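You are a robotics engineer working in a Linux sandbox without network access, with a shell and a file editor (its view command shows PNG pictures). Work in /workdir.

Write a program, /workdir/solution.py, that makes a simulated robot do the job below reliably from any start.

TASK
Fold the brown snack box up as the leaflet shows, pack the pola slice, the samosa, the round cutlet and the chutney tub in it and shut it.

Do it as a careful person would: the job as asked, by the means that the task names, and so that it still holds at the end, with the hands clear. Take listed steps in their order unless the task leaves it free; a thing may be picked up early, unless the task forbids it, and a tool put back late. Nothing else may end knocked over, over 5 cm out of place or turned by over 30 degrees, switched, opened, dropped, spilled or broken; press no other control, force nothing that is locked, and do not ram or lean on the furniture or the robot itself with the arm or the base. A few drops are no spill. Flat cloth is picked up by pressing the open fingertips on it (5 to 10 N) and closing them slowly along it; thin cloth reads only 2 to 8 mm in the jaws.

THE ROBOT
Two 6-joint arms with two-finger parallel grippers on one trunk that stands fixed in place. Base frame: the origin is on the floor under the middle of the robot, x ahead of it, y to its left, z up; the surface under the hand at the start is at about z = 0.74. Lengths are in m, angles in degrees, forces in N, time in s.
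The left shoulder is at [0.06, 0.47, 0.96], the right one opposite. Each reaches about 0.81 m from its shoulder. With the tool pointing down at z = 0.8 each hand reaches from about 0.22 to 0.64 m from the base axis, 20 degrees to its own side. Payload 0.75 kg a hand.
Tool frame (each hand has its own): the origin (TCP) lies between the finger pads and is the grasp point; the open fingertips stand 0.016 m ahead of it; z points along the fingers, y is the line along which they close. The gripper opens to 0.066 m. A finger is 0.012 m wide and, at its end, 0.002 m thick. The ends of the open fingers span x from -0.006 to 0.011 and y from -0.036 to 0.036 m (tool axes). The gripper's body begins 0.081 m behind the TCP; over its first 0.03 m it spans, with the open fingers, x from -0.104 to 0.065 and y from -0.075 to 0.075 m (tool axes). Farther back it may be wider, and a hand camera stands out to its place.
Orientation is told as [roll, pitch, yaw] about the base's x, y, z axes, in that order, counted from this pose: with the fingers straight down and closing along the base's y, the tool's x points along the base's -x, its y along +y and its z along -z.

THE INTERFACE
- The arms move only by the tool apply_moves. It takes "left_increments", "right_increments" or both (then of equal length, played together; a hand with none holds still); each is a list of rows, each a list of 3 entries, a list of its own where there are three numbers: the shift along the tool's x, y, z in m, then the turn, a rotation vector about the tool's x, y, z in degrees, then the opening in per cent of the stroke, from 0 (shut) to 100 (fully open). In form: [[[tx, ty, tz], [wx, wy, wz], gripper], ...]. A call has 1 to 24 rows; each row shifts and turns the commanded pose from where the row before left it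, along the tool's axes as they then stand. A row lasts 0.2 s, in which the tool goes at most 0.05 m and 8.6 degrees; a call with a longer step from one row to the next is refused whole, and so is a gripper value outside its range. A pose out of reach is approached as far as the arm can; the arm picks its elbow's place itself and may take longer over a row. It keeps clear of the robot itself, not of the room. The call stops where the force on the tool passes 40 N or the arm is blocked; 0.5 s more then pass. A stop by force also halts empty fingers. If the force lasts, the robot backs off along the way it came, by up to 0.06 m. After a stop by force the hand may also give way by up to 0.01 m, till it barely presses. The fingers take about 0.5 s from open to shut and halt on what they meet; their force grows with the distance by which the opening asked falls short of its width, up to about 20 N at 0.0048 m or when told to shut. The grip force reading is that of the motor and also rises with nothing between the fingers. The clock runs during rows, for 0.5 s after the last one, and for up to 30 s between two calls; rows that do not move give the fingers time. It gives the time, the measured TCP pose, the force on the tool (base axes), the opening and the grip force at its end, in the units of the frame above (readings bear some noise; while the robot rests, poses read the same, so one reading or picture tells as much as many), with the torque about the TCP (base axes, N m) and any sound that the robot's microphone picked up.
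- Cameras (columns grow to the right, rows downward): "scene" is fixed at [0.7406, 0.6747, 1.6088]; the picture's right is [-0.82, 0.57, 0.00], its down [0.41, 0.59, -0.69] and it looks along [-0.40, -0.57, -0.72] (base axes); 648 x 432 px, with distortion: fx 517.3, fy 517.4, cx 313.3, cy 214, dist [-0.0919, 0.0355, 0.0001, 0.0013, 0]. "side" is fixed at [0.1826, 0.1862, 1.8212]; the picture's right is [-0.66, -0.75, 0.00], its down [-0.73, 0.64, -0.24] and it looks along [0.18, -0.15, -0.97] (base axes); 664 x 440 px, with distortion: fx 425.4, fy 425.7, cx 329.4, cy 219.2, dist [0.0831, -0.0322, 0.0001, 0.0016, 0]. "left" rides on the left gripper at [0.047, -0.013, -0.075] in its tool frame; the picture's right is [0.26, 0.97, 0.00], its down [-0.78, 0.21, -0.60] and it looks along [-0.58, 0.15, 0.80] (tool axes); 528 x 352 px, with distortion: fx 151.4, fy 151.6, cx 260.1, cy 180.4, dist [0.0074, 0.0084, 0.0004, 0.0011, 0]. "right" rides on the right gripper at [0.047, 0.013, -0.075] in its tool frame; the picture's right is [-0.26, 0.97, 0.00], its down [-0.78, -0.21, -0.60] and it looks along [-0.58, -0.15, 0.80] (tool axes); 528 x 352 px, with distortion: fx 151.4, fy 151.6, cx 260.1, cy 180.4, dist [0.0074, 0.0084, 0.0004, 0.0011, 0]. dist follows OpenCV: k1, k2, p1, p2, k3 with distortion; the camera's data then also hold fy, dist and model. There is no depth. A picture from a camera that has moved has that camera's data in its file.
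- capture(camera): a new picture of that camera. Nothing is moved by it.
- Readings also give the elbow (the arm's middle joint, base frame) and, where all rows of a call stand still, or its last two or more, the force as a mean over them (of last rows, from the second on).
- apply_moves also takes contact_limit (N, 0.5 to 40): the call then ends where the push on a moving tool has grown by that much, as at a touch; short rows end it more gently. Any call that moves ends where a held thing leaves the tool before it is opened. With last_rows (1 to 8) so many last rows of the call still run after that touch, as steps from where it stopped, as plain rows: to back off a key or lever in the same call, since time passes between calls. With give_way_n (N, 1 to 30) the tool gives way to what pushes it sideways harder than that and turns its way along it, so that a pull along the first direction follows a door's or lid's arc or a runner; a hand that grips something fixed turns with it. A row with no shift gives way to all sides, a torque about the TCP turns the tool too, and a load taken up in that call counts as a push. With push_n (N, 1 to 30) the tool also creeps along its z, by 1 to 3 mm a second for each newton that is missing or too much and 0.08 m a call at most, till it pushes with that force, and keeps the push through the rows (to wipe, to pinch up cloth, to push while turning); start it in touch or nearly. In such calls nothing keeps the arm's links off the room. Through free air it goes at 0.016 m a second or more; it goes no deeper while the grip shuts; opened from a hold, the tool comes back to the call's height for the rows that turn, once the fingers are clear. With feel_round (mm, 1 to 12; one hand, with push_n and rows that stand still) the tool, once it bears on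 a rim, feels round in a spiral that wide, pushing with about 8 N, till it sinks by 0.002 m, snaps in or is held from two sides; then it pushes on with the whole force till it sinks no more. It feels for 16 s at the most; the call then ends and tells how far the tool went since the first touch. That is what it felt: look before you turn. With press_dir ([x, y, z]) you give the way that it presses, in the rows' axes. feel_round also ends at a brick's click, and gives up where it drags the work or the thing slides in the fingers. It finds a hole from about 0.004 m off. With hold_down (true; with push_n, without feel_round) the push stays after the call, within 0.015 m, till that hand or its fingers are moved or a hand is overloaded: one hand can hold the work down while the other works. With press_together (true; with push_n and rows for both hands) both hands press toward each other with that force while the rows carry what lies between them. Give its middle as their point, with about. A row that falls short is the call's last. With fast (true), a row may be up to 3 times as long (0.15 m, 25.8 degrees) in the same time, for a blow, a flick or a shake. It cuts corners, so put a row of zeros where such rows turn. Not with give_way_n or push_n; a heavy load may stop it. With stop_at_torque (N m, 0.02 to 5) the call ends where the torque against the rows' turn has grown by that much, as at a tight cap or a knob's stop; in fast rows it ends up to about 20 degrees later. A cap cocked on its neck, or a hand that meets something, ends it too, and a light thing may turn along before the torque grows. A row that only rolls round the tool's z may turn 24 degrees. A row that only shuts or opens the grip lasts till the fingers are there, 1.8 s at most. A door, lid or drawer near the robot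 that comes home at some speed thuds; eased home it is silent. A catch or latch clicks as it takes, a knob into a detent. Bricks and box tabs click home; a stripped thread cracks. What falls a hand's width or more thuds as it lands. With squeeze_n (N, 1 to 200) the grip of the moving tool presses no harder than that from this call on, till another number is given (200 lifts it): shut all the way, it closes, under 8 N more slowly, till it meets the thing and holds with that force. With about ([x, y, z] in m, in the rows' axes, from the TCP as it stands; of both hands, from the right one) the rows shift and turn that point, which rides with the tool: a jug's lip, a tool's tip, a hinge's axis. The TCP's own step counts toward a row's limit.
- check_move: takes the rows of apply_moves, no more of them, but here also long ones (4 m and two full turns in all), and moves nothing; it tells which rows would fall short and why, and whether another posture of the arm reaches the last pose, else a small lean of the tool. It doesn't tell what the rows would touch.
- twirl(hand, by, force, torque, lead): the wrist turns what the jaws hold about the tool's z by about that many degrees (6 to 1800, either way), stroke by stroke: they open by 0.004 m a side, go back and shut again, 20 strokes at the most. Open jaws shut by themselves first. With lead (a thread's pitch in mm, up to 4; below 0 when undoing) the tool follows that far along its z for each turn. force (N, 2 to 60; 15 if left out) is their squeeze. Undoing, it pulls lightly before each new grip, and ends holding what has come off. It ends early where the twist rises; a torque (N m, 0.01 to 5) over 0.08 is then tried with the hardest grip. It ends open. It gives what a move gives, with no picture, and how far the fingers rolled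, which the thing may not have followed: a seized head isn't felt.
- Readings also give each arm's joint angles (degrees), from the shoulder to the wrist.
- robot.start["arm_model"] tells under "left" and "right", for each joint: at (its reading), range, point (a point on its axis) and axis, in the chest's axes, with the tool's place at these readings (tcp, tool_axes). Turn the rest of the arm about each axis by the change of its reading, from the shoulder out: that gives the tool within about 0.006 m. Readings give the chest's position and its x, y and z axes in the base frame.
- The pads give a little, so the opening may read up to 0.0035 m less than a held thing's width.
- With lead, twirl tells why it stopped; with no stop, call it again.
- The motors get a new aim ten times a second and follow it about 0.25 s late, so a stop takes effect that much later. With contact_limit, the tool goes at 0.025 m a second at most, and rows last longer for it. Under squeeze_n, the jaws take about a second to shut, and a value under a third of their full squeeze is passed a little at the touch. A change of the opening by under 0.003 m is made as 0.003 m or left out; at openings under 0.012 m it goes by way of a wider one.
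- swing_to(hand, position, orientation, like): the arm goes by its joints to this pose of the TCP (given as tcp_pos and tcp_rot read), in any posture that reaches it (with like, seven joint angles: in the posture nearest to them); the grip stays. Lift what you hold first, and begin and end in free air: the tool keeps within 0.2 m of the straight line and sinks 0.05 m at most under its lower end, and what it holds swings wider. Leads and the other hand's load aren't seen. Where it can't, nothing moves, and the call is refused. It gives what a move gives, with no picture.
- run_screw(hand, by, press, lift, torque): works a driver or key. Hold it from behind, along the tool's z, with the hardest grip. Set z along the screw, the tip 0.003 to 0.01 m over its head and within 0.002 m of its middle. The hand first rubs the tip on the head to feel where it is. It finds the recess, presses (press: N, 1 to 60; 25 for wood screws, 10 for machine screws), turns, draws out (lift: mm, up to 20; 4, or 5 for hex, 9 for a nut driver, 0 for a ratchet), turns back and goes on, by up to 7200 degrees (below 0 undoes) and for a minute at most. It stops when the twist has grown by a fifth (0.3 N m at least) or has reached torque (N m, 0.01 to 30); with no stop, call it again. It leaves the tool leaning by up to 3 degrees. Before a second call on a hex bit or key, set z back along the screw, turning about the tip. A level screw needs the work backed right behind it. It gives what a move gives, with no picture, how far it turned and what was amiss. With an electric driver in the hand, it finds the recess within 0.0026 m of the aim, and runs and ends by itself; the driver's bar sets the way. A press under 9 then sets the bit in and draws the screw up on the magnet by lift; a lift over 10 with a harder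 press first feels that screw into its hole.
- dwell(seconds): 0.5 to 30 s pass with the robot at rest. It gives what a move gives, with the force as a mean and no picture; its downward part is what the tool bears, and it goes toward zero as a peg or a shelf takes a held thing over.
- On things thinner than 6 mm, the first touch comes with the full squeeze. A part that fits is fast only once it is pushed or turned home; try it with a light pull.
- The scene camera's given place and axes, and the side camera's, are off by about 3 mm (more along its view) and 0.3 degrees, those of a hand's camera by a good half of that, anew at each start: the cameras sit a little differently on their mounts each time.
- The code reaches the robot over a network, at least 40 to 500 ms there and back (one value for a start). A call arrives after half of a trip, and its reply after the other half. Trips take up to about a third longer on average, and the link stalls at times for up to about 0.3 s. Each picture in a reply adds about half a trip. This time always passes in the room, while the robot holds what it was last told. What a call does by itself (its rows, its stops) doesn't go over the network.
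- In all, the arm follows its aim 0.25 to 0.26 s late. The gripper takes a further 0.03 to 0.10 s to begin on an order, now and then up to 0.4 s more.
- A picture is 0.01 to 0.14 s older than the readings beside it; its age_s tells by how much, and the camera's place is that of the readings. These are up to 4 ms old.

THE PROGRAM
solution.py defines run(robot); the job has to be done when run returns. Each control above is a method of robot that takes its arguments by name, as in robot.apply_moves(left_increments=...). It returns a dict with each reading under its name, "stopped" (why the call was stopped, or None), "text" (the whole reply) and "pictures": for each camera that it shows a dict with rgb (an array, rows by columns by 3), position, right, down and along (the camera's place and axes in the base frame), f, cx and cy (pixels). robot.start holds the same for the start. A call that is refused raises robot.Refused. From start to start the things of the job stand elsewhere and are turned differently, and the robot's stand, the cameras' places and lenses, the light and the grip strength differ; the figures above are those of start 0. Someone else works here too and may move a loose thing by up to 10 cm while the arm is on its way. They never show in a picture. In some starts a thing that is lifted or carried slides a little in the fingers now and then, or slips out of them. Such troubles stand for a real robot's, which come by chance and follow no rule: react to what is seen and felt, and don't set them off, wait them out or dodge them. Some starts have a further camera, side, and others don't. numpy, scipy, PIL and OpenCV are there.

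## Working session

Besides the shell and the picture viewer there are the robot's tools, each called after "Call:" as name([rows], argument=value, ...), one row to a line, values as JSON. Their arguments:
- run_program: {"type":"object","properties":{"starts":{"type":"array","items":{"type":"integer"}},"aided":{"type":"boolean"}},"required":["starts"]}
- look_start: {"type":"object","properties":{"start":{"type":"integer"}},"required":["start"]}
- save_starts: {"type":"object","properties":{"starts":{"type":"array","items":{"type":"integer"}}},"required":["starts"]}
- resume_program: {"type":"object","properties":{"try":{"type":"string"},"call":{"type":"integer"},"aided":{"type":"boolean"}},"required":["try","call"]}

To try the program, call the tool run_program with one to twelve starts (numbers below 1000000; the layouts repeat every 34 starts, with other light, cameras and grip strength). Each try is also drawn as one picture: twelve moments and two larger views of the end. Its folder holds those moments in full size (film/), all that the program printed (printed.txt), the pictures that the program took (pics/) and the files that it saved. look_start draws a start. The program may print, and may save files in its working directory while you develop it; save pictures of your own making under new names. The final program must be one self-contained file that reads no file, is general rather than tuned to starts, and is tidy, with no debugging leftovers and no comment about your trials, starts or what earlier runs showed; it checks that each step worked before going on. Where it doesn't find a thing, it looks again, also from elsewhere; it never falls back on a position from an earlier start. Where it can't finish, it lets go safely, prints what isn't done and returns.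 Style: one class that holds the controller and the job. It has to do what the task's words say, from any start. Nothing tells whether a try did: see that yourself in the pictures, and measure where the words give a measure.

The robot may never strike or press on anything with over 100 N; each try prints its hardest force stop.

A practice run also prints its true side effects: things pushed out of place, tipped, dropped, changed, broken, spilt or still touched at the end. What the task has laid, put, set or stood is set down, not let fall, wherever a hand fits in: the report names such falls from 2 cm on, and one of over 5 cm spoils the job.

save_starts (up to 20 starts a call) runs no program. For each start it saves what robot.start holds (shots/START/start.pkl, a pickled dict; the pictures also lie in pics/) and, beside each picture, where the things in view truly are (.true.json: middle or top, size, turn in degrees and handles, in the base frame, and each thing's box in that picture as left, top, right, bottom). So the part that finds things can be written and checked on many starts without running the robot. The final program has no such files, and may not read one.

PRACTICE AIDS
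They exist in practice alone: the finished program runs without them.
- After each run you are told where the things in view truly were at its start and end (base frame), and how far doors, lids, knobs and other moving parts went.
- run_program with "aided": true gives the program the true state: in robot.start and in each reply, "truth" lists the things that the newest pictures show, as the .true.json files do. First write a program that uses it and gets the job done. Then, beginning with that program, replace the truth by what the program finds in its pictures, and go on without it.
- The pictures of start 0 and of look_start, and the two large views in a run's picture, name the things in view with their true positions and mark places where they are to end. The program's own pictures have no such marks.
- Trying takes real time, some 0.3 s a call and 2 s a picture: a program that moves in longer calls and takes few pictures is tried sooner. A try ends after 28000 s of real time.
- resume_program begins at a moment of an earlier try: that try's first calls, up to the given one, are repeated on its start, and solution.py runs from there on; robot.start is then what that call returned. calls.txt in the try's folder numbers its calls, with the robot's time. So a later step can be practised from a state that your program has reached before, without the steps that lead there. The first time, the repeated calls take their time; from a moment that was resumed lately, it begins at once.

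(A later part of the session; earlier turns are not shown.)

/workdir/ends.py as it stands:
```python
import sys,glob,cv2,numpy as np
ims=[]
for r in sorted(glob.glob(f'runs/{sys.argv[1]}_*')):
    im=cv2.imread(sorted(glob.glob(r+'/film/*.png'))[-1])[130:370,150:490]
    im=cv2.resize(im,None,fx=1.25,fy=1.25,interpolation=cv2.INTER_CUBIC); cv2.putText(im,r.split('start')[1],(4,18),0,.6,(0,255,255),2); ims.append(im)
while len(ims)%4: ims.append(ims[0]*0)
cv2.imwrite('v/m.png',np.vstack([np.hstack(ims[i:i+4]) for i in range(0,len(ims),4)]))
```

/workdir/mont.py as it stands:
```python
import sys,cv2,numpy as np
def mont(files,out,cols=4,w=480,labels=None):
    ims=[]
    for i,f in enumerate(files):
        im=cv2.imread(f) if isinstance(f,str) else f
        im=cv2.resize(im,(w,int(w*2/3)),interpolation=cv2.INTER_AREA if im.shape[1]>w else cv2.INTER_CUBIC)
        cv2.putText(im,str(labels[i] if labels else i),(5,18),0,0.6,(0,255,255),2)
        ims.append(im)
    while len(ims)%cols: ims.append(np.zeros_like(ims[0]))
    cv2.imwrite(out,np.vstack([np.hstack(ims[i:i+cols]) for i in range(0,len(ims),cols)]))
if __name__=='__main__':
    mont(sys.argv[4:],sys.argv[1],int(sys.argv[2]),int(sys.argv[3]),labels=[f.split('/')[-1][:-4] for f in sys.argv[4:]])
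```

```bash
cd /workdir; cmp solution.py keep/solution_167.py && echo same; wc -l solution.py; ls src; ls runs/168_start2077 | head -20; python3 ends.py 168
```

```text
same
2189 solution.py
a_geom.py
b_vision.py
c_arm.py
d_control.py
e_fold.py
f_lid.py
g_pack.py
h_job.py
calls.txt
film
film.png
pics
printed.txt
solution.py
```

```bash
cd /workdir; cat src/g_pack.py
```

```text
    # ------------------------------------------------------------ packing

    def spot_food(self, name, views, low, high, step=0.002):
        """The clearest sight of a food between two corners, on whatever it lies, or None."""
        view, seen = max(((view, match_food(view, FOODS[name], low, high, BOARD, step)) for view in views),
                         key=lambda pair: pair[1].score)
        if seen.score < 0.55:
            return None
        around = np.c_[seen.p[:2] + _ring(0.04), np.full(24, BOARD)]
        pixels = project(view, around)[0][None]
        white = (sample(view['warm'], pixels, 1.0) < 0.3) & (sample(view['light'], pixels) > 4.4)
        inside = abs(self.in_box(seen.p[:2])).max() < 0.095
        if inside or white.mean() < 0.15:
            seen = match_food(view, FOODS[name], seen.p - 0.015, seen.p + 0.015, TABLE + CARD * inside, step)
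        seen.inside = inside
        return seen

    def find_food(self, name, hint=None):
        """Find a food with the fixed cameras or by looking over the table, and then from close by."""
        def close_look(point, yaw):
            self.view_from(hand, point, 0.1, yaw)
            view = self.view(hand)
            if seen := self.spot_food(name, [view], point - 0.05, point + 0.05):
                seen.beside = food_beside(view, name, seen.p, seen.yaw)
            return seen

        hand, low, high = 'right', (0.2, -0.55), (0.78, 0.3)
        if hint is not None and (seen := close_look(hint, 0)):
            return seen
        points = (None, (0.35, -0.2), (0.55, -0.2), self.box['p'], (0.4, -0.4), (0.6, -0.35), (0.3, -0.05))
        for point, yaw in zip(points, (0, 40, -40, 0, 70, -70, 0)):
            if point is not None:
                self.view_from(hand, np.r_[point[:2], TABLE], 0.17)
            views = [self.view(camera) for camera in (hand, *self.fixed)[point is None:]]
            seen = self.spot_food(name, views, low, high)
            if seen and (seen := close_look(seen.p, yaw)):
                return seen
        raise Failure(f'the {name} is not to be seen')

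    def food_shift(self, name, seen):
        """Make sure from above a food that it still lies as seen; a steep view also tells by how much that is off."""
        view, period = self.view('right'), FOODS[name].period
        steep = unit(view['position'] - seen.p)[2] > 0.77
        again = steep and self.spot_food(name, [view], seen.p - 0.012, seen.p + 0.012, 0.001)
        self.trace('right', f'again {again and (again.p - seen.p, again.yaw - seen.yaw, again.score)} {steep}')
        if again and abs((again.yaw - seen.yaw + period / 2) % period - period / 2) <= 15:
            return again.p - seen.p
        if food_cover(view, name, seen.p, seen.yaw) < (0.7 if steep else 0.3):
            raise Failure(f'the {name} has moved')
        return np.zeros(3)

    def in_box(self, points):
        """Points of the table's plane in the box's frame."""
        return (points - self.box['p'][:2]) @ self.box['R'][:2, :2]

    def packed_outlines(self):
        return [self.box['p'][:2] + outline @ self.box['R'][:2, :2].T for outline in self.packed.values()]

    def obstacles(self, *beside):
        """Points of the standing card, of the packed foods and over these places of other foods."""
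        card = card_points(self.box)
        return np.concatenate([card[card[:, 2] > TABLE + 0.012]] + [
            np.c_[places, np.full(len(places), TABLE + z)] for places in (*self.packed_outlines(), *beside)
            for z in (0.01, 0.026)])

    def free_spots(self):
        return [spot for spot in (self.at(x, y, CARD) for x, y in SPOTS)
                if all(gap(outline, [spot]) > 0.025 for outline in self.packed_outlines())]

    def effort(self, pose, opening, rise, around):
        """How awkward it is to go down to a pose, or None where that is out of reach or touches one of the points."""
        arm = self.arms['right']
        if np.linalg.norm(pose['p'] - 0.19 * pose['R'][:, 2] - arm.points[1]) > 0.68:
            return None
        if any(hand_gap(pose, opening, around - up * Z) < 0.005 for up in (0, 0.015, 0.03)):
            return None
        joints = track(arm, [pose, dict(pose, p=pose['p'] + rise * Z)], 14)
        return None if joints is None else abs(np.degrees(joints[0, 5])) / 6 - min(np.degrees(joints[0, 2]), 60)

    def plan_place(self, name, hold, spots, around):
        """The easiest pose that sets a food, held so, down at the first of these spots that allows it, or None."""
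        packed = self.packed_outlines()
        for spot in spots:
            places = []
            for yaw in range(0, 360, 15):
                local = food_outline(name, np.zeros(3), yaw - yaw_of(self.box['R']))
                p = spot - self.box['R'] @ np.r_[(local.max(0) + local.min(0)) / 2, 0]
                outline, pose = food_outline(name, p, yaw), food_grip(p, yaw, hold, 0.5)
                if (abs(self.in_box(outline)).max() < 0.083 and all(gap(other, outline) > 0.005 for other in packed)
                        and (cost := self.effort(pose, hold.width + 0.012, 0.06, around)) is not None):
                    places.append((cost, yaw, pose))
            if places:
                return min(places, key=lambda place: place[:2])[2]
        return None

    def plan_carry(self, name, seen):
        """The easiest hold on a food with which it can also be set down in a free part of the box, and that pose.

        Where no hold keeps the fingers well clear of the foods beside it, one with less room has to do."""
        @functools.cache
        def holds(lean, tilt, play, heed):
            all_holds = [SimpleNamespace(way=way + flip, middle=middle, width=width, lean=lean, tilt=tilt)
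                         for way, middle, width in FOODS[name].grips for flip in (0, 180)]
            found = [(cost, hold) for hold in all_holds
                     if (cost := self.effort(food_grip(seen.p, seen.yaw, hold), hold.width + play, 0.04,
                                             crowd if heed else around)) is not None]
            return [hold for _, hold in sorted(found, key=lambda pair: pair[0])[:2]]

        around, crowd = self.obstacles(), self.obstacles(seen.beside)
        options = sorted(((lean, tilt) for lean in (0, 12, -12, 22, -22, 30, -30, 37, -37, 43, -43)
                          for tilt in (0, 8, -8, 15, -15, 22, -22)), key=lambda way: abs(way[0]) + 4 * abs(way[1]))
        for play, heed in ((0.014, True), (0.004, True), (0.01, False)):
            for spot in self.free_spots():
                for lean, tilt in options:
                    for hold in holds(lean, tilt, play, heed):
                        if place := self.plan_place(name, hold, [spot], around):
                            return hold, place
        raise Failure(f'the {name} cannot be reached')

    def set_down(self, pose):
        """Lower a held food until it rests, let it go and draw the fingers out."""
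        hand = 'right'
        self.follow(hand, [dict(pose, p=pose['p'] + 0.05 * Z)], speed=0.08)
        self.settle(hand)
        self.follow(hand, [dict(p=pose['p'] + 0.015 * Z)], speed=0.08)
        self.follow(hand, [dict(p=pose['p'] - 0.0015 * Z), dict(rows=2)], speed=0.03)
        self.trace(hand, 'set')
        self.follow(hand, [dict(opening=max(self.reading[hand + '_opening'], 0.03) + 0.011, rows=5)], squeeze_n=200)
        self.arms[hand].laden = False
        p, R = self.aimed(hand)
        self.follow(hand, [dict(p=p - 0.03 * R[:, 2]), dict(p=p - 0.03 * R[:, 2] + 0.045 * Z)], speed=0.07)

    def carry(self, name, seen):
        """Take a food gently to its place in the box and set it down; returns that place."""
        hand, (hold, place) = 'right', self.plan_carry(name, seen)
        pick, width, crowd = food_grip(seen.p, seen.yaw, hold), hold.width, self.obstacles(seen.beside)
        plays = (0.021, 0.017, 0.014)[2 * seen.inside:]
        play = next((play for play in plays if hand_gap(pick, width + play, crowd) > 0.006), 0.011)
        self.trace(hand, f'beside {len(seen.beside)} {hand_gap(pick, width + play, crowd):.3f} {play} {hold.lean} {hold.tilt}')
        self.travel(hand, pick['p'] + 0.04 * Z, pick['R'], STROKE)
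        self.settle(hand)
        pick['p'] = pick['p'] + self.food_shift(name, seen)
        self.follow(hand, [dict(p=pick['p'] + 0.026 * Z, opening=min(STROKE, width + play))], speed=0.06)
        self.settle(hand)
        self.follow(hand, [pick], speed=0.05)
        short = self.pose(hand)[0][2] - pick['p'][2]
        if short > 0.011:
            raise Failure(f'the fingers do not get down beside the {name}')
        if short > 0.0015:
            self.settle(hand, 0.002, 2)
        self.follow(hand, [dict(opening=0, rows=9)], squeeze_n=TOUCH)
        self.follow(hand, [dict(opening=0, rows=3)], squeeze_n=SQUEEZE)
        self.trace(hand, f'grip {self.reading["right_grasp_force"]}')

        def check_grip():
            if self.reading[hand + '_opening'] < 0.55 * width:
                raise Failure(f'the {name} is not in the fingers')

        check_grip()
        self.arms[hand].laden = True
        try:
            self.follow(hand, [dict(p=pick['p'] + 0.012 * Z)], speed=0.04)
            for _ in range(3):
                check_grip()
                self.travel(hand, place['p'] + 0.06 * Z, place['R'], None, place['p'][2] + 0.085 - TABLE, True)
                check_grip()
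                planned = self.box
                if self.look(hand) < 0.007:
                    break
                place = self.plan_place(name, hold, self.free_spots(), self.obstacles())
                if place is None or self.box['p'][0] < self.table_edge + 0.04:
                    raise Failure('the box has moved')
            else:
                raise Failure('the box does not stay in one place')
        except Failure:
            self.follow(hand, [dict(opening=0, rows=3)], squeeze_n=TOUCH)
            self.fallen = self.reading[hand + '_opening'] < 0.55 * width
            if not self.fallen:
                self.travel(hand, pick['p'] + 0.05 * Z, pick['R'], None, 0.11, True)
                self.set_down(pick)
            raise
        swivel = self.box['R'] @ planned['R'].T
        place = dict(p=self.box['p'] + swivel @ (place['p'] - planned['p']), R=swivel @ place['R'])
        self.set_down(place)
        return place['p']

    def pack(self, name):
        """Bring a food into the box, and see that it lies there."""
        self.place_box('packing')
        seen = self.find_food(name)
        self.trace('right', f'seen {name} {seen.score:.2f} {seen.p} {seen.yaw}')
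        if self.fallen or abs(self.in_box(food_outline(name, seen.p, seen.yaw))).max() > 0.088:
            self.fallen = False
            seen = self.find_food(name, self.carry(name, seen))
            self.trace('right', f'seen {name} {seen.score:.2f} {seen.p} {seen.yaw}')
        outline = self.in_box(food_outline(name, seen.p, seen.yaw))
        if abs(outline).max() > 0.094:
            raise Failure(f'the {name} is not in the box')
        self.packed[name] = outline
```

View /workdir/v/m.png

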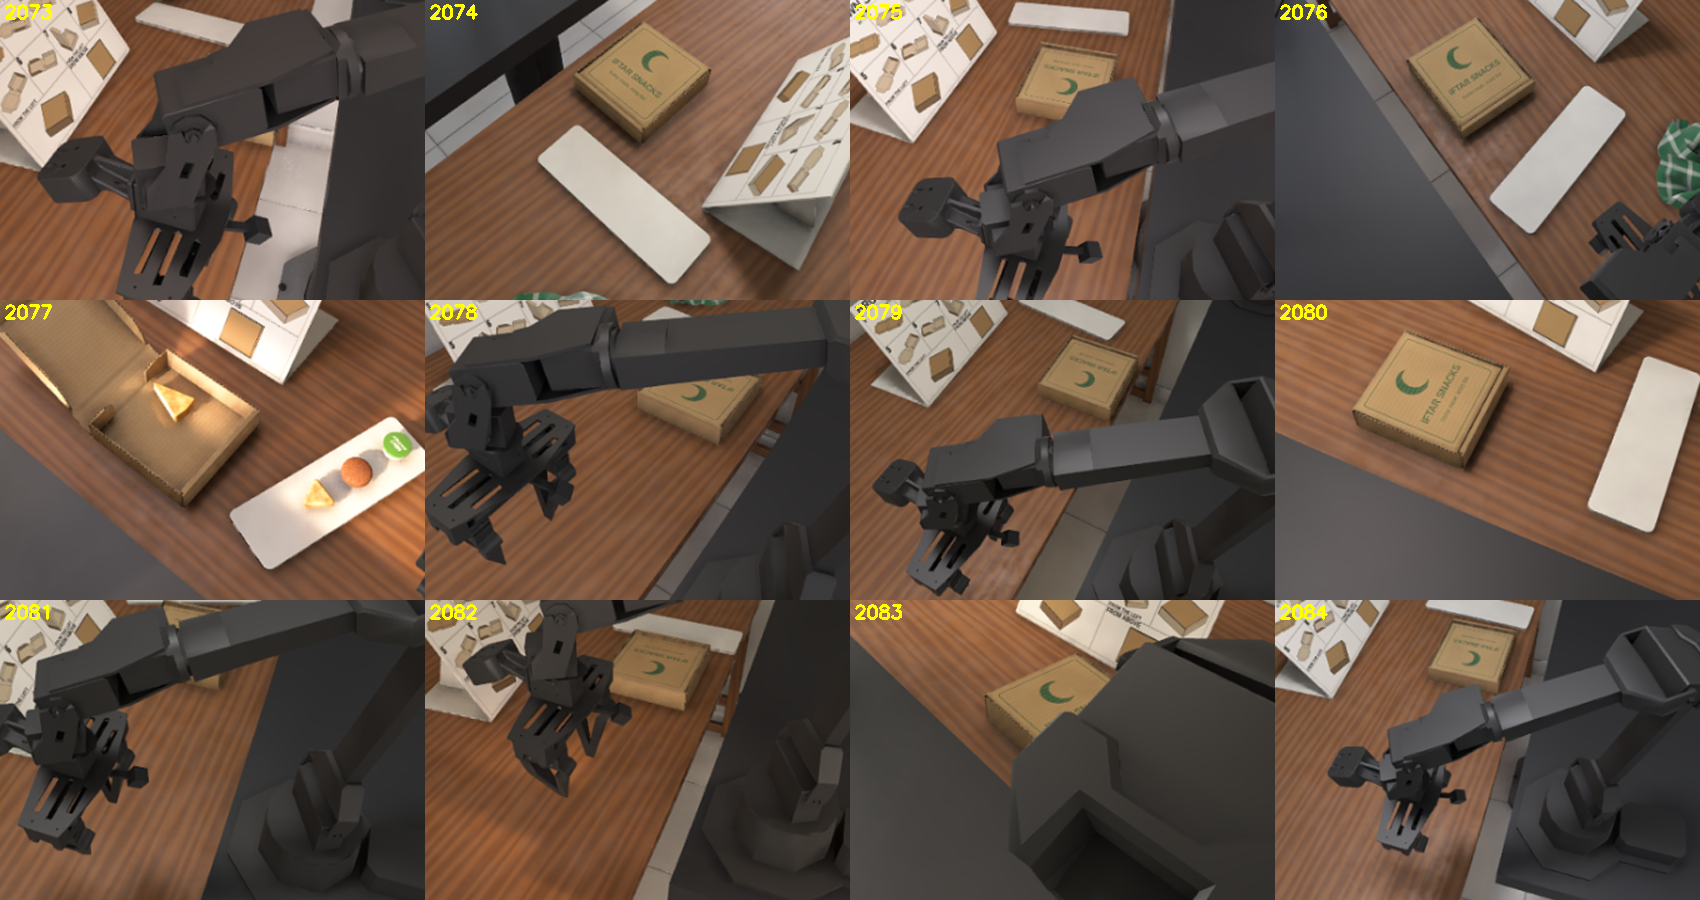

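```bash
cd /workdir; cat runs/168_start2077/printed.txt | tail -20; wc -l runs/168_start2077/calls.txt; sed -n 600,760p runs/168_start2077/calls.txt | cut -c1-110; ls runs/168_start2077/pics | grep -c png; ls runs/168_start2077/pics | grep png | tail -70 | tr '\n' ' '
```

```text
Stopped because the pola slice is not in the fingers. Not done: packing the pola slice, packing the samosa, packing the round cutlet, packing the chutney tub, shutting the lid.
1031 runs/168_start2077/calls.txt
600 953.7 s apply_moves
601 957.4 s apply_moves
602 959.7 s apply_moves
603 961.3 s apply_moves
604 961.3 s capture
605 961.4 s capture
606 961.5 s capture
607 964.2 s apply_moves
608 964.9 s apply_moves
609 965.0 s capture
610 966.4 s apply_moves
611 967.2 s apply_moves
612 968.0 s apply_moves
613 968.9 s apply_moves
614 969.7 s apply_moves
615 972.0 s apply_moves
616 973.0 s apply_moves
617 973.9 s apply_moves
618 980.5 s apply_moves
619 983.7 s apply_moves
620 986.1 s apply_moves
621 987.7 s apply_moves
622 987.7 s capture
623 987.8 s capture
624 987.9 s capture
625 990.5 s apply_moves
626 991.2 s apply_moves
627 991.3 s capture
628 992.7 s apply_moves
629 993.5 s apply_moves
630 995.8 s apply_moves
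631 996.7 s apply_moves
632 997.7 s apply_moves
633 1004.6 s apply_moves
634 1007.8 s apply_moves
635 1010.2 s apply_moves
636 1011.7 s apply_moves
637 1011.8 s capture
638 1011.9 s capture
639 1012.0 s capture
640 1014.5 s apply_moves
641 1015.3 s apply_moves
642 1015.3 s capture
643 1016.8 s apply_moves
644 1017.5 s apply_moves
645 1018.3 s apply_moves
646 1019.0 s apply_moves
647 1021.3 s apply_moves
648 1022.2 s apply_moves
649 1023.2 s apply_moves
650 1027.0 s apply_moves
651 1031.1 s apply_moves
652 1033.5 s apply_moves
653 1035.2 s apply_moves
654 1035.2 s capture
655 1035.3 s capture
656 1035.4 s capture
657 1037.7 s apply_moves
658 1038.4 s apply_moves
659 1038.5 s capture
660 1039.5 s apply_moves
661 1040.6 s apply_moves
662 1041.4 s apply_moves
663 1042.1 s apply_moves
664 1042.9 s apply_moves
665 1044.2 s apply_moves
666 1045.2 s apply_moves
667 1046.7 s apply_moves
668 1048.0 s apply_moves
669 1049.4 s apply_moves
670 1050.6 s apply_moves
671 1051.7 s apply_moves
672 1055.1 s apply_moves
673 1056.1 s apply_moves
674 1058.4 s apply_moves
675 1060.0 s apply_moves
676 1060.1 s capture
677 1060.1 s capture
678 1060.4 s capture
679 1064.6 s apply_moves
680 1065.5 s apply_moves
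681 1065.5 s capture
682 1067.0 s apply_moves
683 1067.9 s apply_moves
684 1068.7 s apply_moves
685 1069.4 s apply_moves
686 1070.2 s apply_moves
687 1072.4 s apply_moves
688 1073.3 s apply_moves
689 1074.3 s apply_moves
690 1080.8 s apply_moves
691 1084.0 s apply_moves
692 1086.4 s apply_moves
693 1088.0 s apply_moves
694 1088.0 s capture
695 1088.1 s capture
696 1088.2 s capture
697 1090.7 s apply_moves
698 1091.4 s apply_moves
699 1091.5 s capture
700 1092.9 s apply_moves
701 1093.7 s apply_moves
702 1095.7 s apply_moves
703 1096.7 s apply_moves
704 1097.6 s apply_moves
705 1104.6 s apply_moves
706 1107.8 s apply_moves
707 1110.1 s apply_moves
708 1111.7 s apply_moves
709 1111.7 s capture
710 1111.8 s capture
711 1111.9 s capture
712 1114.1 s apply_moves
713 1114.9 s apply_moves
714 1114.9 s capture
715 1116.0 s apply_moves
716 1116.9 s apply_moves
717 1117.8 s apply_moves
718 1118.5 s apply_moves
719 1119.3 s apply_moves
720 1120.8 s apply_moves
721 1121.7 s apply_moves
722 1123.1 s apply_moves
723 1124.3 s apply_moves
724 1125.2 s apply_moves
725 1126.2 s apply_moves
726 1127.2 s apply_moves
727 1130.5 s apply_moves
728 1131.7 s apply_moves
729 1134.1 s apply_moves
730 1135.7 s apply_moves
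731 1135.7 s capture
732 1135.8 s capture
733 1135.9 s capture
734 1140.2 s apply_moves
735 1144.0 s apply_moves
736 1144.0 s capture
737 1145.3 s apply_moves
738 1147.1 s apply_moves
739 1150.7 s apply_moves
740 1151.5 s apply_moves
741 1151.6 s capture
742 1157.4 s apply_moves
743 1162.8 s apply_moves
744 1166.2 s apply_moves
745 1169.2 s apply_moves
746 1172.7 s apply_moves
747 1174.7 s apply_moves
748 1174.7 s capture
749 1174.8 s capture
750 1179.6 s apply_moves
751 1181.6 s apply_moves
752 1181.7 s capture
753 1187.3 s apply_moves
754 1189.1 s apply_moves
755 1192.5 s apply_moves
756 1192.5 s capture
757 1192.9 s capture
758 1193.0 s capture
759 1198.4 s apply_moves
760 1201.0 s apply_moves
279
832_scene.png 833_side.png 835_right.png 836_scene.png 837_side.png 839_right.png 841_right.png 842_scene.png 843_side.png 845_right.png 848_scene.png 849_side.png 851_right.png 852_scene.png 853_side.png 855_right.png 857_right.png 858_scene.png 859_side.png 861_right.png 863_right.png 864_scene.png 865_side.png 867_right.png 871_right.png 885_scene.png 886_side.png 888_right.png 889_scene.png 890_side.png 892_right.png 894_right.png 895_scene.png 896_side.png 898_right.png 900_right.png 901_scene.png 902_side.png 904_right.png 908_right.png 921_scene.png 922_side.png 924_right.png 925_scene.png 926_side.png 928_right.png 930_right.png 931_scene.png 932_side.png 934_right.png 936_right.png 937_scene.png 938_side.png 940_right.png 948_right.png 961_scene.png 962_side.png 964_right.png 965_scene.png 966_side.png 968_right.png 970_right.png 971_scene.png 972_side.png 974_right.png 976_right.png 977_scene.png 978_side.png 980_right.png 988_right.png 
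```

```bash
cd /workdir; cat src/h_job.py
```

```text
    # ------------------------------------------------------------ the steps

    def raise_sides(self):
        for name, stage in (('far side', 'blank'), ('near side', 'sides')):
            if self.box[name] < 85:
                self.fold_flap(name, 156, 85, stage)

    def turn_ears(self):
        for name, goal, least in (('far front ear', 154, 78), ('near front ear', 154, 78),
                                  ('far back ear', 163, 83), ('near back ear', 163, 83)):
            if self.box[name] < least:
                self.place_box('sides')
                self.turn_ear(name, goal)
            if self.box[name] < least:
                raise Failure(f'the {name} does not stay in')

    def crease_flange(self):
        self.fold_flap('inner', 55, 12, 'sides')

    def hold_at(self, stage):
        """Have the box at the place for a stage, held down by the left hand."""
        self.place_box(stage)
        if not self.arms['left'].load.any():
            self.hold_down('left', 0.04, 25)

    def raise_front(self):
        if self.box['front'] < 25 and self.box['top'] < 25:
            self.hold_at('lifting')
            self.lift_front()
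            if self.box['front'] < 25:
                raise Failure('the front wall does not stay up')
        if self.box['top'] < 35:
            self.hold_at('front')
            self.crease_top()
        if self.box['top'] < 35:
            raise Failure('the top of the front wall is not creased')

    def lock_front(self):
        if self.box['front'] < 84:
            self.hold_at('front')
            if self.box['front'] < 27:
                self.push_front()
            self.roll_front()
        self.lift_off('left')
        if self.box['front'] >= 84 and self.clicks < 2:
            self.press_front()
        if not self.clicks:
            self.unsure['front'] = HALF_ROLLED + ROLLED
            raise Failure('the tabs of the front wall have not clicked')
        self.box.update(LOCKED)

    def fold_lid_flaps(self):
        for name, goal, least in (('near wing', 160, 88), ('far wing', 160, 88), ('tuck', 98, 47)):
            if self.box[name] < least:
                self.fold_flap(name, goal, least, 'lid')

    def raise_back(self):
        if self.box['back'] < 20:
            self.fold_lid_flaps()
            self.place_box('lid')
            self.hold_down('right', -0.01, 18)
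            self.raise_lid()
        if self.box['back'] < 20:
            self.may_be('near wing', 0, 105)
            raise Failure('the back wall does not stay up')

    def shut_lid(self):
        total = self.box['back'] + self.box['lid']
        if self.trouble and total < 100:
            self.place_box('packing')
        if total < 157:
            self.push_lid()
        if total < 171 or not self.press_lid():
            self.tuck_in()
        self.recover()
        if self.box['back'] + self.box['lid'] < 175:
            raise Failure('the lid does not stay shut')

    def recover(self):
        """Clear the hands and see how things stand: first from afar, so that a hand can go over the box safely."""
        self.withdraw()
        if self.room is not None:
            unsure, clear = self.unsure, {camera: self.picture(camera) for camera in self.fixed}
            with contextlib.suppress(Failure):
                self.look(*self.fixed, **clear)
            self.unsure = unsure
            hand, y = ('right', -0.07) if self.box['back'] > 20 else ('left', 0)
            self.view_from(hand, self.at(0, y, 0), 0.17)
            self.look(hand, *self.fixed, **clear)

    def steps(self):
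        """The steps in their order; each one goes on from whatever state the box is seen to be in."""
        return ([('finding the blank', self.survey), ('raising the sides', self.raise_sides),
                 ('turning the ears in', self.turn_ears), ('creasing the flange', self.crease_flange),
                 ('raising the front wall', self.raise_front), ('locking the front wall', self.lock_front),
                 ('folding the flaps of the lid', self.fold_lid_flaps), ('raising the back wall', self.raise_back)]
                + [(f'packing the {name}', functools.partial(self.pack, name)) for name in FOODS]
                + [('shutting the lid', self.shut_lid)])

    def attempt(self, step, tries=7):
        """Do a step, again after each mishap; returns whether it has worked."""
        self.trouble, self.failures, self.misses = None, 0, 0
        while self.failures < tries:
            try:
                if self.trouble:
                    self.recover()
                step()
                return True
            except Exception as trouble:
                self.trouble = trouble
                self.failures += 1
                self.misses += 'reach' in str(trouble)
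                self.trace('left', f'TROUBLE {trouble!r}')
                if not isinstance(trouble, Failure):
                    self.drop_commands()
        return False

    def work(self):
        """Do the steps till one cannot be done, clear the hands and tell how it went."""
        steps = self.steps()
        while steps and self.attempt(steps[0][1]):
            steps.pop(0)
        self.withdraw()
        if steps:
            print(f'Stopped because {self.trouble}. Not done: {", ".join(what for what, _ in steps)}.')
        else:
            print('The box is folded, packed and shut.')


def run(robot):
    BoxPacker(robot).work()
```

```bash
cd /workdir; ls runs/168_start2077/pics | grep right.png | sort -n | tail -42 | tr '\n' ' '; f=$(ls runs/168_start2077/pics | grep right.png | sort -n | tail -42 | head -24 | sed 's#^#runs/168_start2077/pics/#'); python3 mont.py v/m.png 4 480 $f
```

```text
851_right.png 855_right.png 857_right.png 861_right.png 863_right.png 867_right.png 871_right.png 888_right.png 892_right.png 894_right.png 898_right.png 900_right.png 904_right.png 908_right.png 924_right.png 928_right.png 930_right.png 934_right.png 936_right.png 940_right.png 948_right.png 964_right.png 968_right.png 970_right.png 974_right.png 976_right.png 980_right.png 988_right.png 1003_right.png 1007_right.png 1009_right.png 1013_right.png 1015_right.png 1019_right.png 1025_right.png 1040_right.png 1044_right.png 1046_right.png 1050_right.png 1052_right.png 1056_right.png 1063_right.png 
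```

View /workdir/v/m.png

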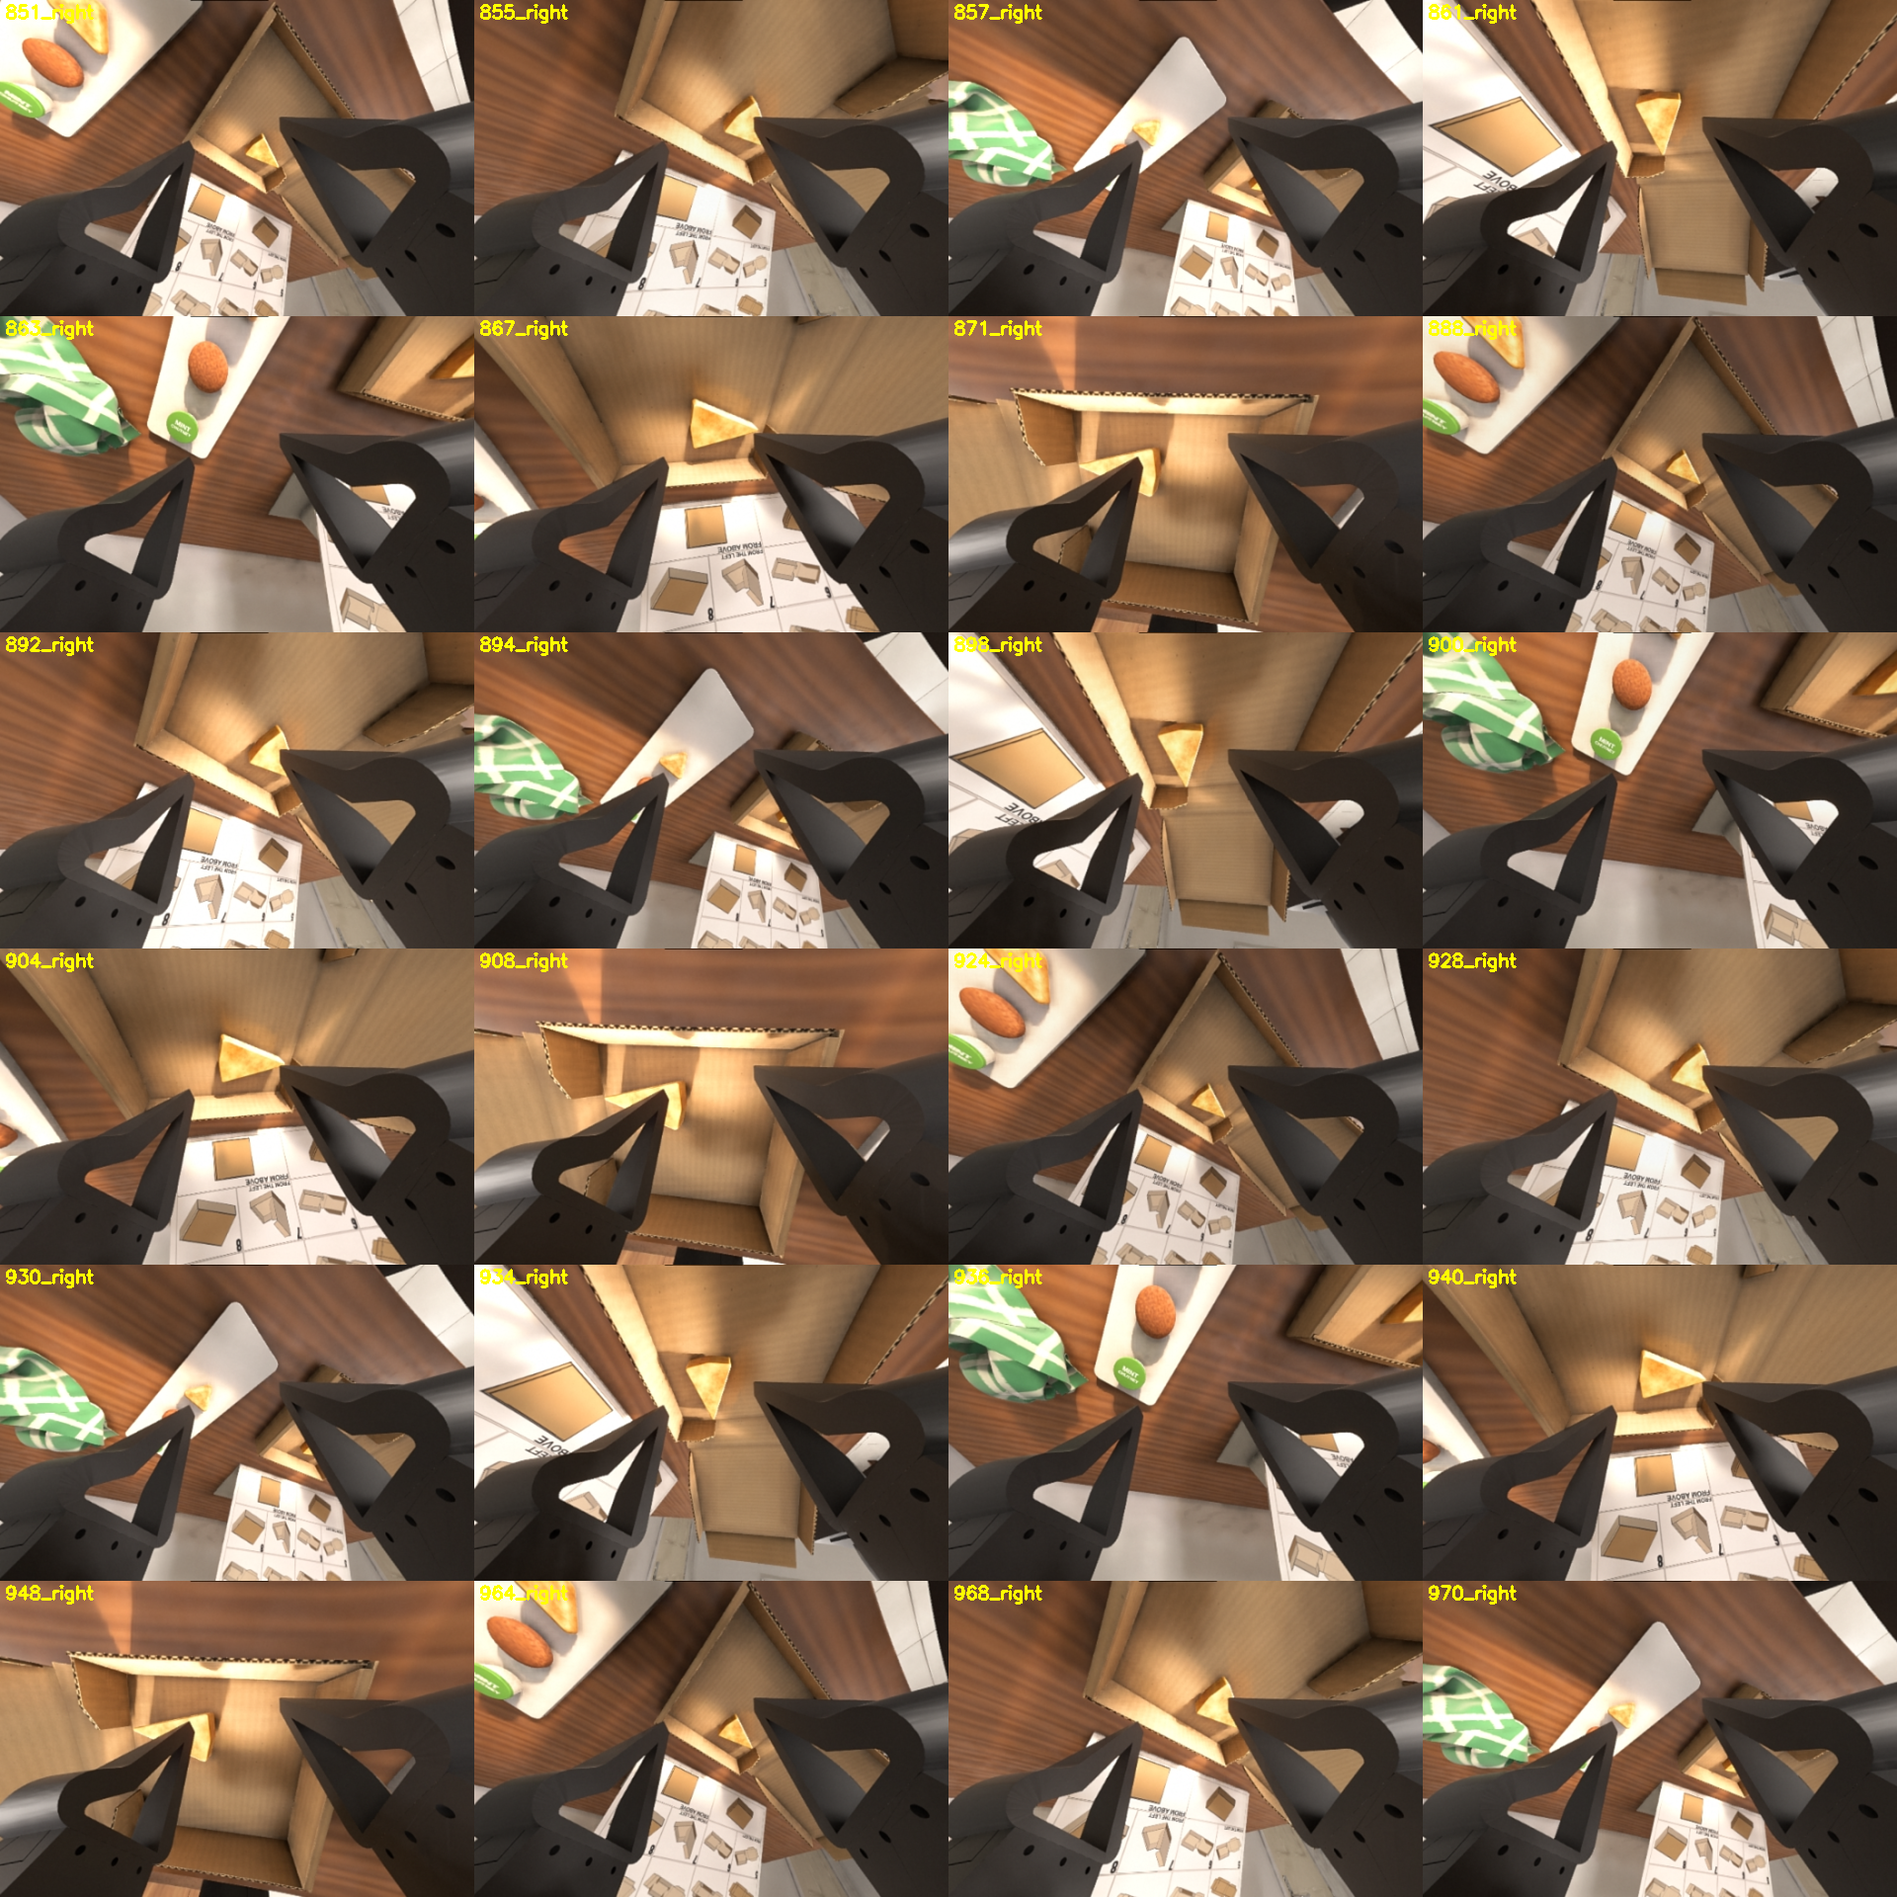

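```bash
cd /workdir; grep -n "def match_food" -B40 -A75 src/b_vision.py; grep -n "^FOODS" -B3 -A22 src/*.py
```

```text
338-    'round cutlet': _food('red', 19, 1, _ring(24.5), [(a, 0, 0, 50) for a in range(0, 180, 15)]),
339-    'chutney tub': _food('green', 23, 1, _ring(23.5), [(a, 0, 0, 47) for a in range(0, 180, 15)]),
340-}
341-BOARD = TABLE + 0.01
342-
343-
344-def food_colour(view, food):
345-    """How much each pixel looks like this food, from 0 to 1; pale glare counts where it adjoins the full colour."""
346-    def likeness(glare):
347-        ramps = dict(yellow=[(yellow + glare - 0.1) / 0.1, (red + 0.3) / 0.06, (view['tan'] - 0.02) / 0.08],
348-                     red=[(red - 0.04) / 0.07, (0.3 - yellow) / 0.08],
349-                     green=[(-0.33 - red) / 0.1, (yellow + 0.08) / 0.1])[food.colour]
350-        return np.prod(np.clip(ramps, 0, 1), 0).astype('f') * (view['hidden'] == 0)
351-
352-    red, yellow, light = against_wood(view)
353-    full, pale = likeness(0), likeness(0.5 * np.maximum(light - 0.35, 0))
354-    _, parts = cv2.connectedComponents((pale > 0.5).astype('u1'), connectivity=4)
355-    return np.where(np.isin(parts, parts[cv2.erode(full, np.ones((3, 3))) > 0.9]), pale, full)
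356-
357-
358-def food_cover(view, name, p, yaw):
359-    """The share of a food's top that shows its colour, if it lies there."""
360-    food = FOODS[name]
361-    points = np.concatenate([p[:2] + share * (food_outline(name, p, yaw) - p[:2]) for share in (0.2, 0.5, 0.8)])
362-    pixels = project(view, np.c_[points, np.full(len(points), p[2] + 0.9 * food.height)])[0][None]
363-    return sample(food_colour(view, food), pixels).mean()
364-
365-
366-def food_beside(view, name, p, yaw, step=0.003):
367-    """The places around a food at which the edge of another one is to be seen."""
368-    colour = np.max([food_colour(view, food) for food in FOODS.values()], 0)
369-    own = (food_outline(name, p, yaw)[:, None] + _ring(0.006, 8)).reshape(-1, 2)
370-    corners = np.concatenate([np.c_[own, np.full(len(own), p[2] + z)] for z in (0, FOODS[name].height)])
371-    cv2.fillConvexPoly(colour, cv2.convexHull(project(view, corners)[0].astype(np.int32)), 0)
372-    low, square = p[:2] - 0.08, np.ones((3, 3))
373-    others = (sample(colour, ground_pixels(view, low, low + 0.16, p[2] + 0.016, step)) > 0.5).astype('u1')
374-    others = cv2.morphologyEx(others, cv2.MORPH_OPEN, square)
375-    return low + step * np.argwhere(others > cv2.erode(others, square))[:, ::-1]
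376-
377-
378:def match_food(view, food, low, high, floor, step):
379-    """The best match of a food's outline between two corners: its score, place and turn."""
380-    half = int(0.07 / step)
381-    low, high = np.array(low[:2]) - half * step, np.array(high[:2]) + (half + 1) * step
382-    colour = sample(food_colour(view, food), ground_pixels(view, low, high, floor + 0.9 * food.height, step))
383-
384-    def best(food, colour):
385-        found = []
386-        for yaw in range(0, food.period, 3 if step < 0.002 else 8):
387-            corners = (food.outline @ turn(Z, yaw)[:2, :2].T / step + half) * 16
388-            inside = cv2.fillConvexPoly(np.zeros((2 * half + 1,) * 2, 'u1'), corners.astype(np.int32), 1, shift=4)
389-            ring = (inside == 0) & (cv2.distanceTransform(1 - inside, cv2.DIST_L2, 5) < 0.016 / step)
390-            scores = cv2.matchTemplate(colour, ((inside - 0.6 * ring) / inside.sum()).astype('f'), cv2.TM_CCORR)
391-            found.append(cv2.minMaxLoc(scores)[1::2] + (yaw,))
392-        return max(found)
393-
394-    for _ in range(3):
395-        score, (column, row), yaw = best(food, colour)
396-        around = np.pad(colour, half // 3)[row:row + 2 * (half + half // 3), column:column + 2 * (half + half // 3)]
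397-        if all(best(rival, around)[0] < score for rival in FOODS.values()
398-               if rival.colour == food.colour and rival is not food):
399-            return SimpleNamespace(score=score, p=np.r_[low + (np.array([column, row]) + half) * step, floor], yaw=yaw)
400-        cv2.circle(colour, (column + half, row + half), int(0.04 / step), 0, -1)
401-    return SimpleNamespace(score=0.0, p=np.r_[low, floor], yaw=0)
402-
403-
404-def food_outline(name, p, yaw):
405-    """The outline of a food that lies at this place and turn."""
406-    return p[:2] + FOODS[name].outline @ turn(Z, yaw)[:2, :2].T
407-
408-
409-def food_grip(p, yaw, hold, share=1.0):
410-    """The tool's pose with this hold on a food that lies at this place and turn, with a share of the hold's tilt."""
411-    tilt = share * hold.tilt
412-    R = turn(Z, yaw + hold.way - 90) @ turn(X, tilt) @ turn(Y, hold.lean) @ DOWN
413-    point = p + turn(Z, yaw) @ hold.middle + (0.011 + 0.012 * np.sin(np.radians(abs(tilt)))) * Z
414-    return dict(p=point - R @ [0.003, 0, 0.009], R=R)
415-
416-
417-def gap(outline, points):
418-    """The least distance of points from an outline, negative inside it."""
419-    return min((-cv2.pointPolygonTest(outline.astype('f') * 1000, tuple(point[:2] * 1000), True) / 1000
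420-                for point in points), default=1.0)
421-
422-
src/b_vision.py-329-                           grips=[(way, np.array([x, y, 0]) / 1000, width / 1000) for way, x, y, width in grips])
src/b_vision.py-330-
src/b_vision.py-331-
src/b_vision.py:332:FOODS = {
src/b_vision.py-333-    'pola slice': _food('yellow', 22, 360, np.r_[_ring(1.5, 3, -70, 140, (47, 0)), _ring(78, 5, 162.5, 35, (51, 0))],
src/b_vision.py-334-                        [(way, 9, 0, 34) for way in (90, 98, 82)]),
src/b_vision.py-335-    'samosa': _food('yellow', 19, 120,
src/b_vision.py-336-                    np.concatenate([_ring(6, 5, a - 60, 120, _ring(21.5, 3)[a // 120]) for a in (0, 120, 240)]),
src/b_vision.py-337-                    [(a, *_ring(5.3, 3)[a // 120], 45) for a in (0, 120, 240)]),
src/b_vision.py-338-    'round cutlet': _food('red', 19, 1, _ring(24.5), [(a, 0, 0, 50) for a in range(0, 180, 15)]),
src/b_vision.py-339-    'chutney tub': _food('green', 23, 1, _ring(23.5), [(a, 0, 0, 47) for a in range(0, 180, 15)]),
src/b_vision.py-340-}
src/b_vision.py-341-BOARD = TABLE + 0.01
src/b_vision.py-342-
src/b_vision.py-343-
src/b_vision.py-344-def food_colour(view, food):
src/b_vision.py-345-    """How much each pixel looks like this food, from 0 to 1; pale glare counts where it adjoins the full colour."""
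src/b_vision.py-346-    def likeness(glare):
src/b_vision.py-347-        ramps = dict(yellow=[(yellow + glare - 0.1) / 0.1, (red + 0.3) / 0.06, (view['tan'] - 0.02) / 0.08],
src/b_vision.py-348-                     red=[(red - 0.04) / 0.07, (0.3 - yellow) / 0.08],
src/b_vision.py-349-                     green=[(-0.33 - red) / 0.1, (yellow + 0.08) / 0.1])[food.colour]
src/b_vision.py-350-        return np.prod(np.clip(ramps, 0, 1), 0).astype('f') * (view['hidden'] == 0)
src/b_vision.py-351-
src/b_vision.py-352-    red, yellow, light = against_wood(view)
src/b_vision.py-353-    full, pale = likeness(0), likeness(0.5 * np.maximum(light - 0.35, 0))
src/b_vision.py-354-    _, parts = cv2.connectedComponents((pale > 0.5).astype('u1'), connectivity=4)
```

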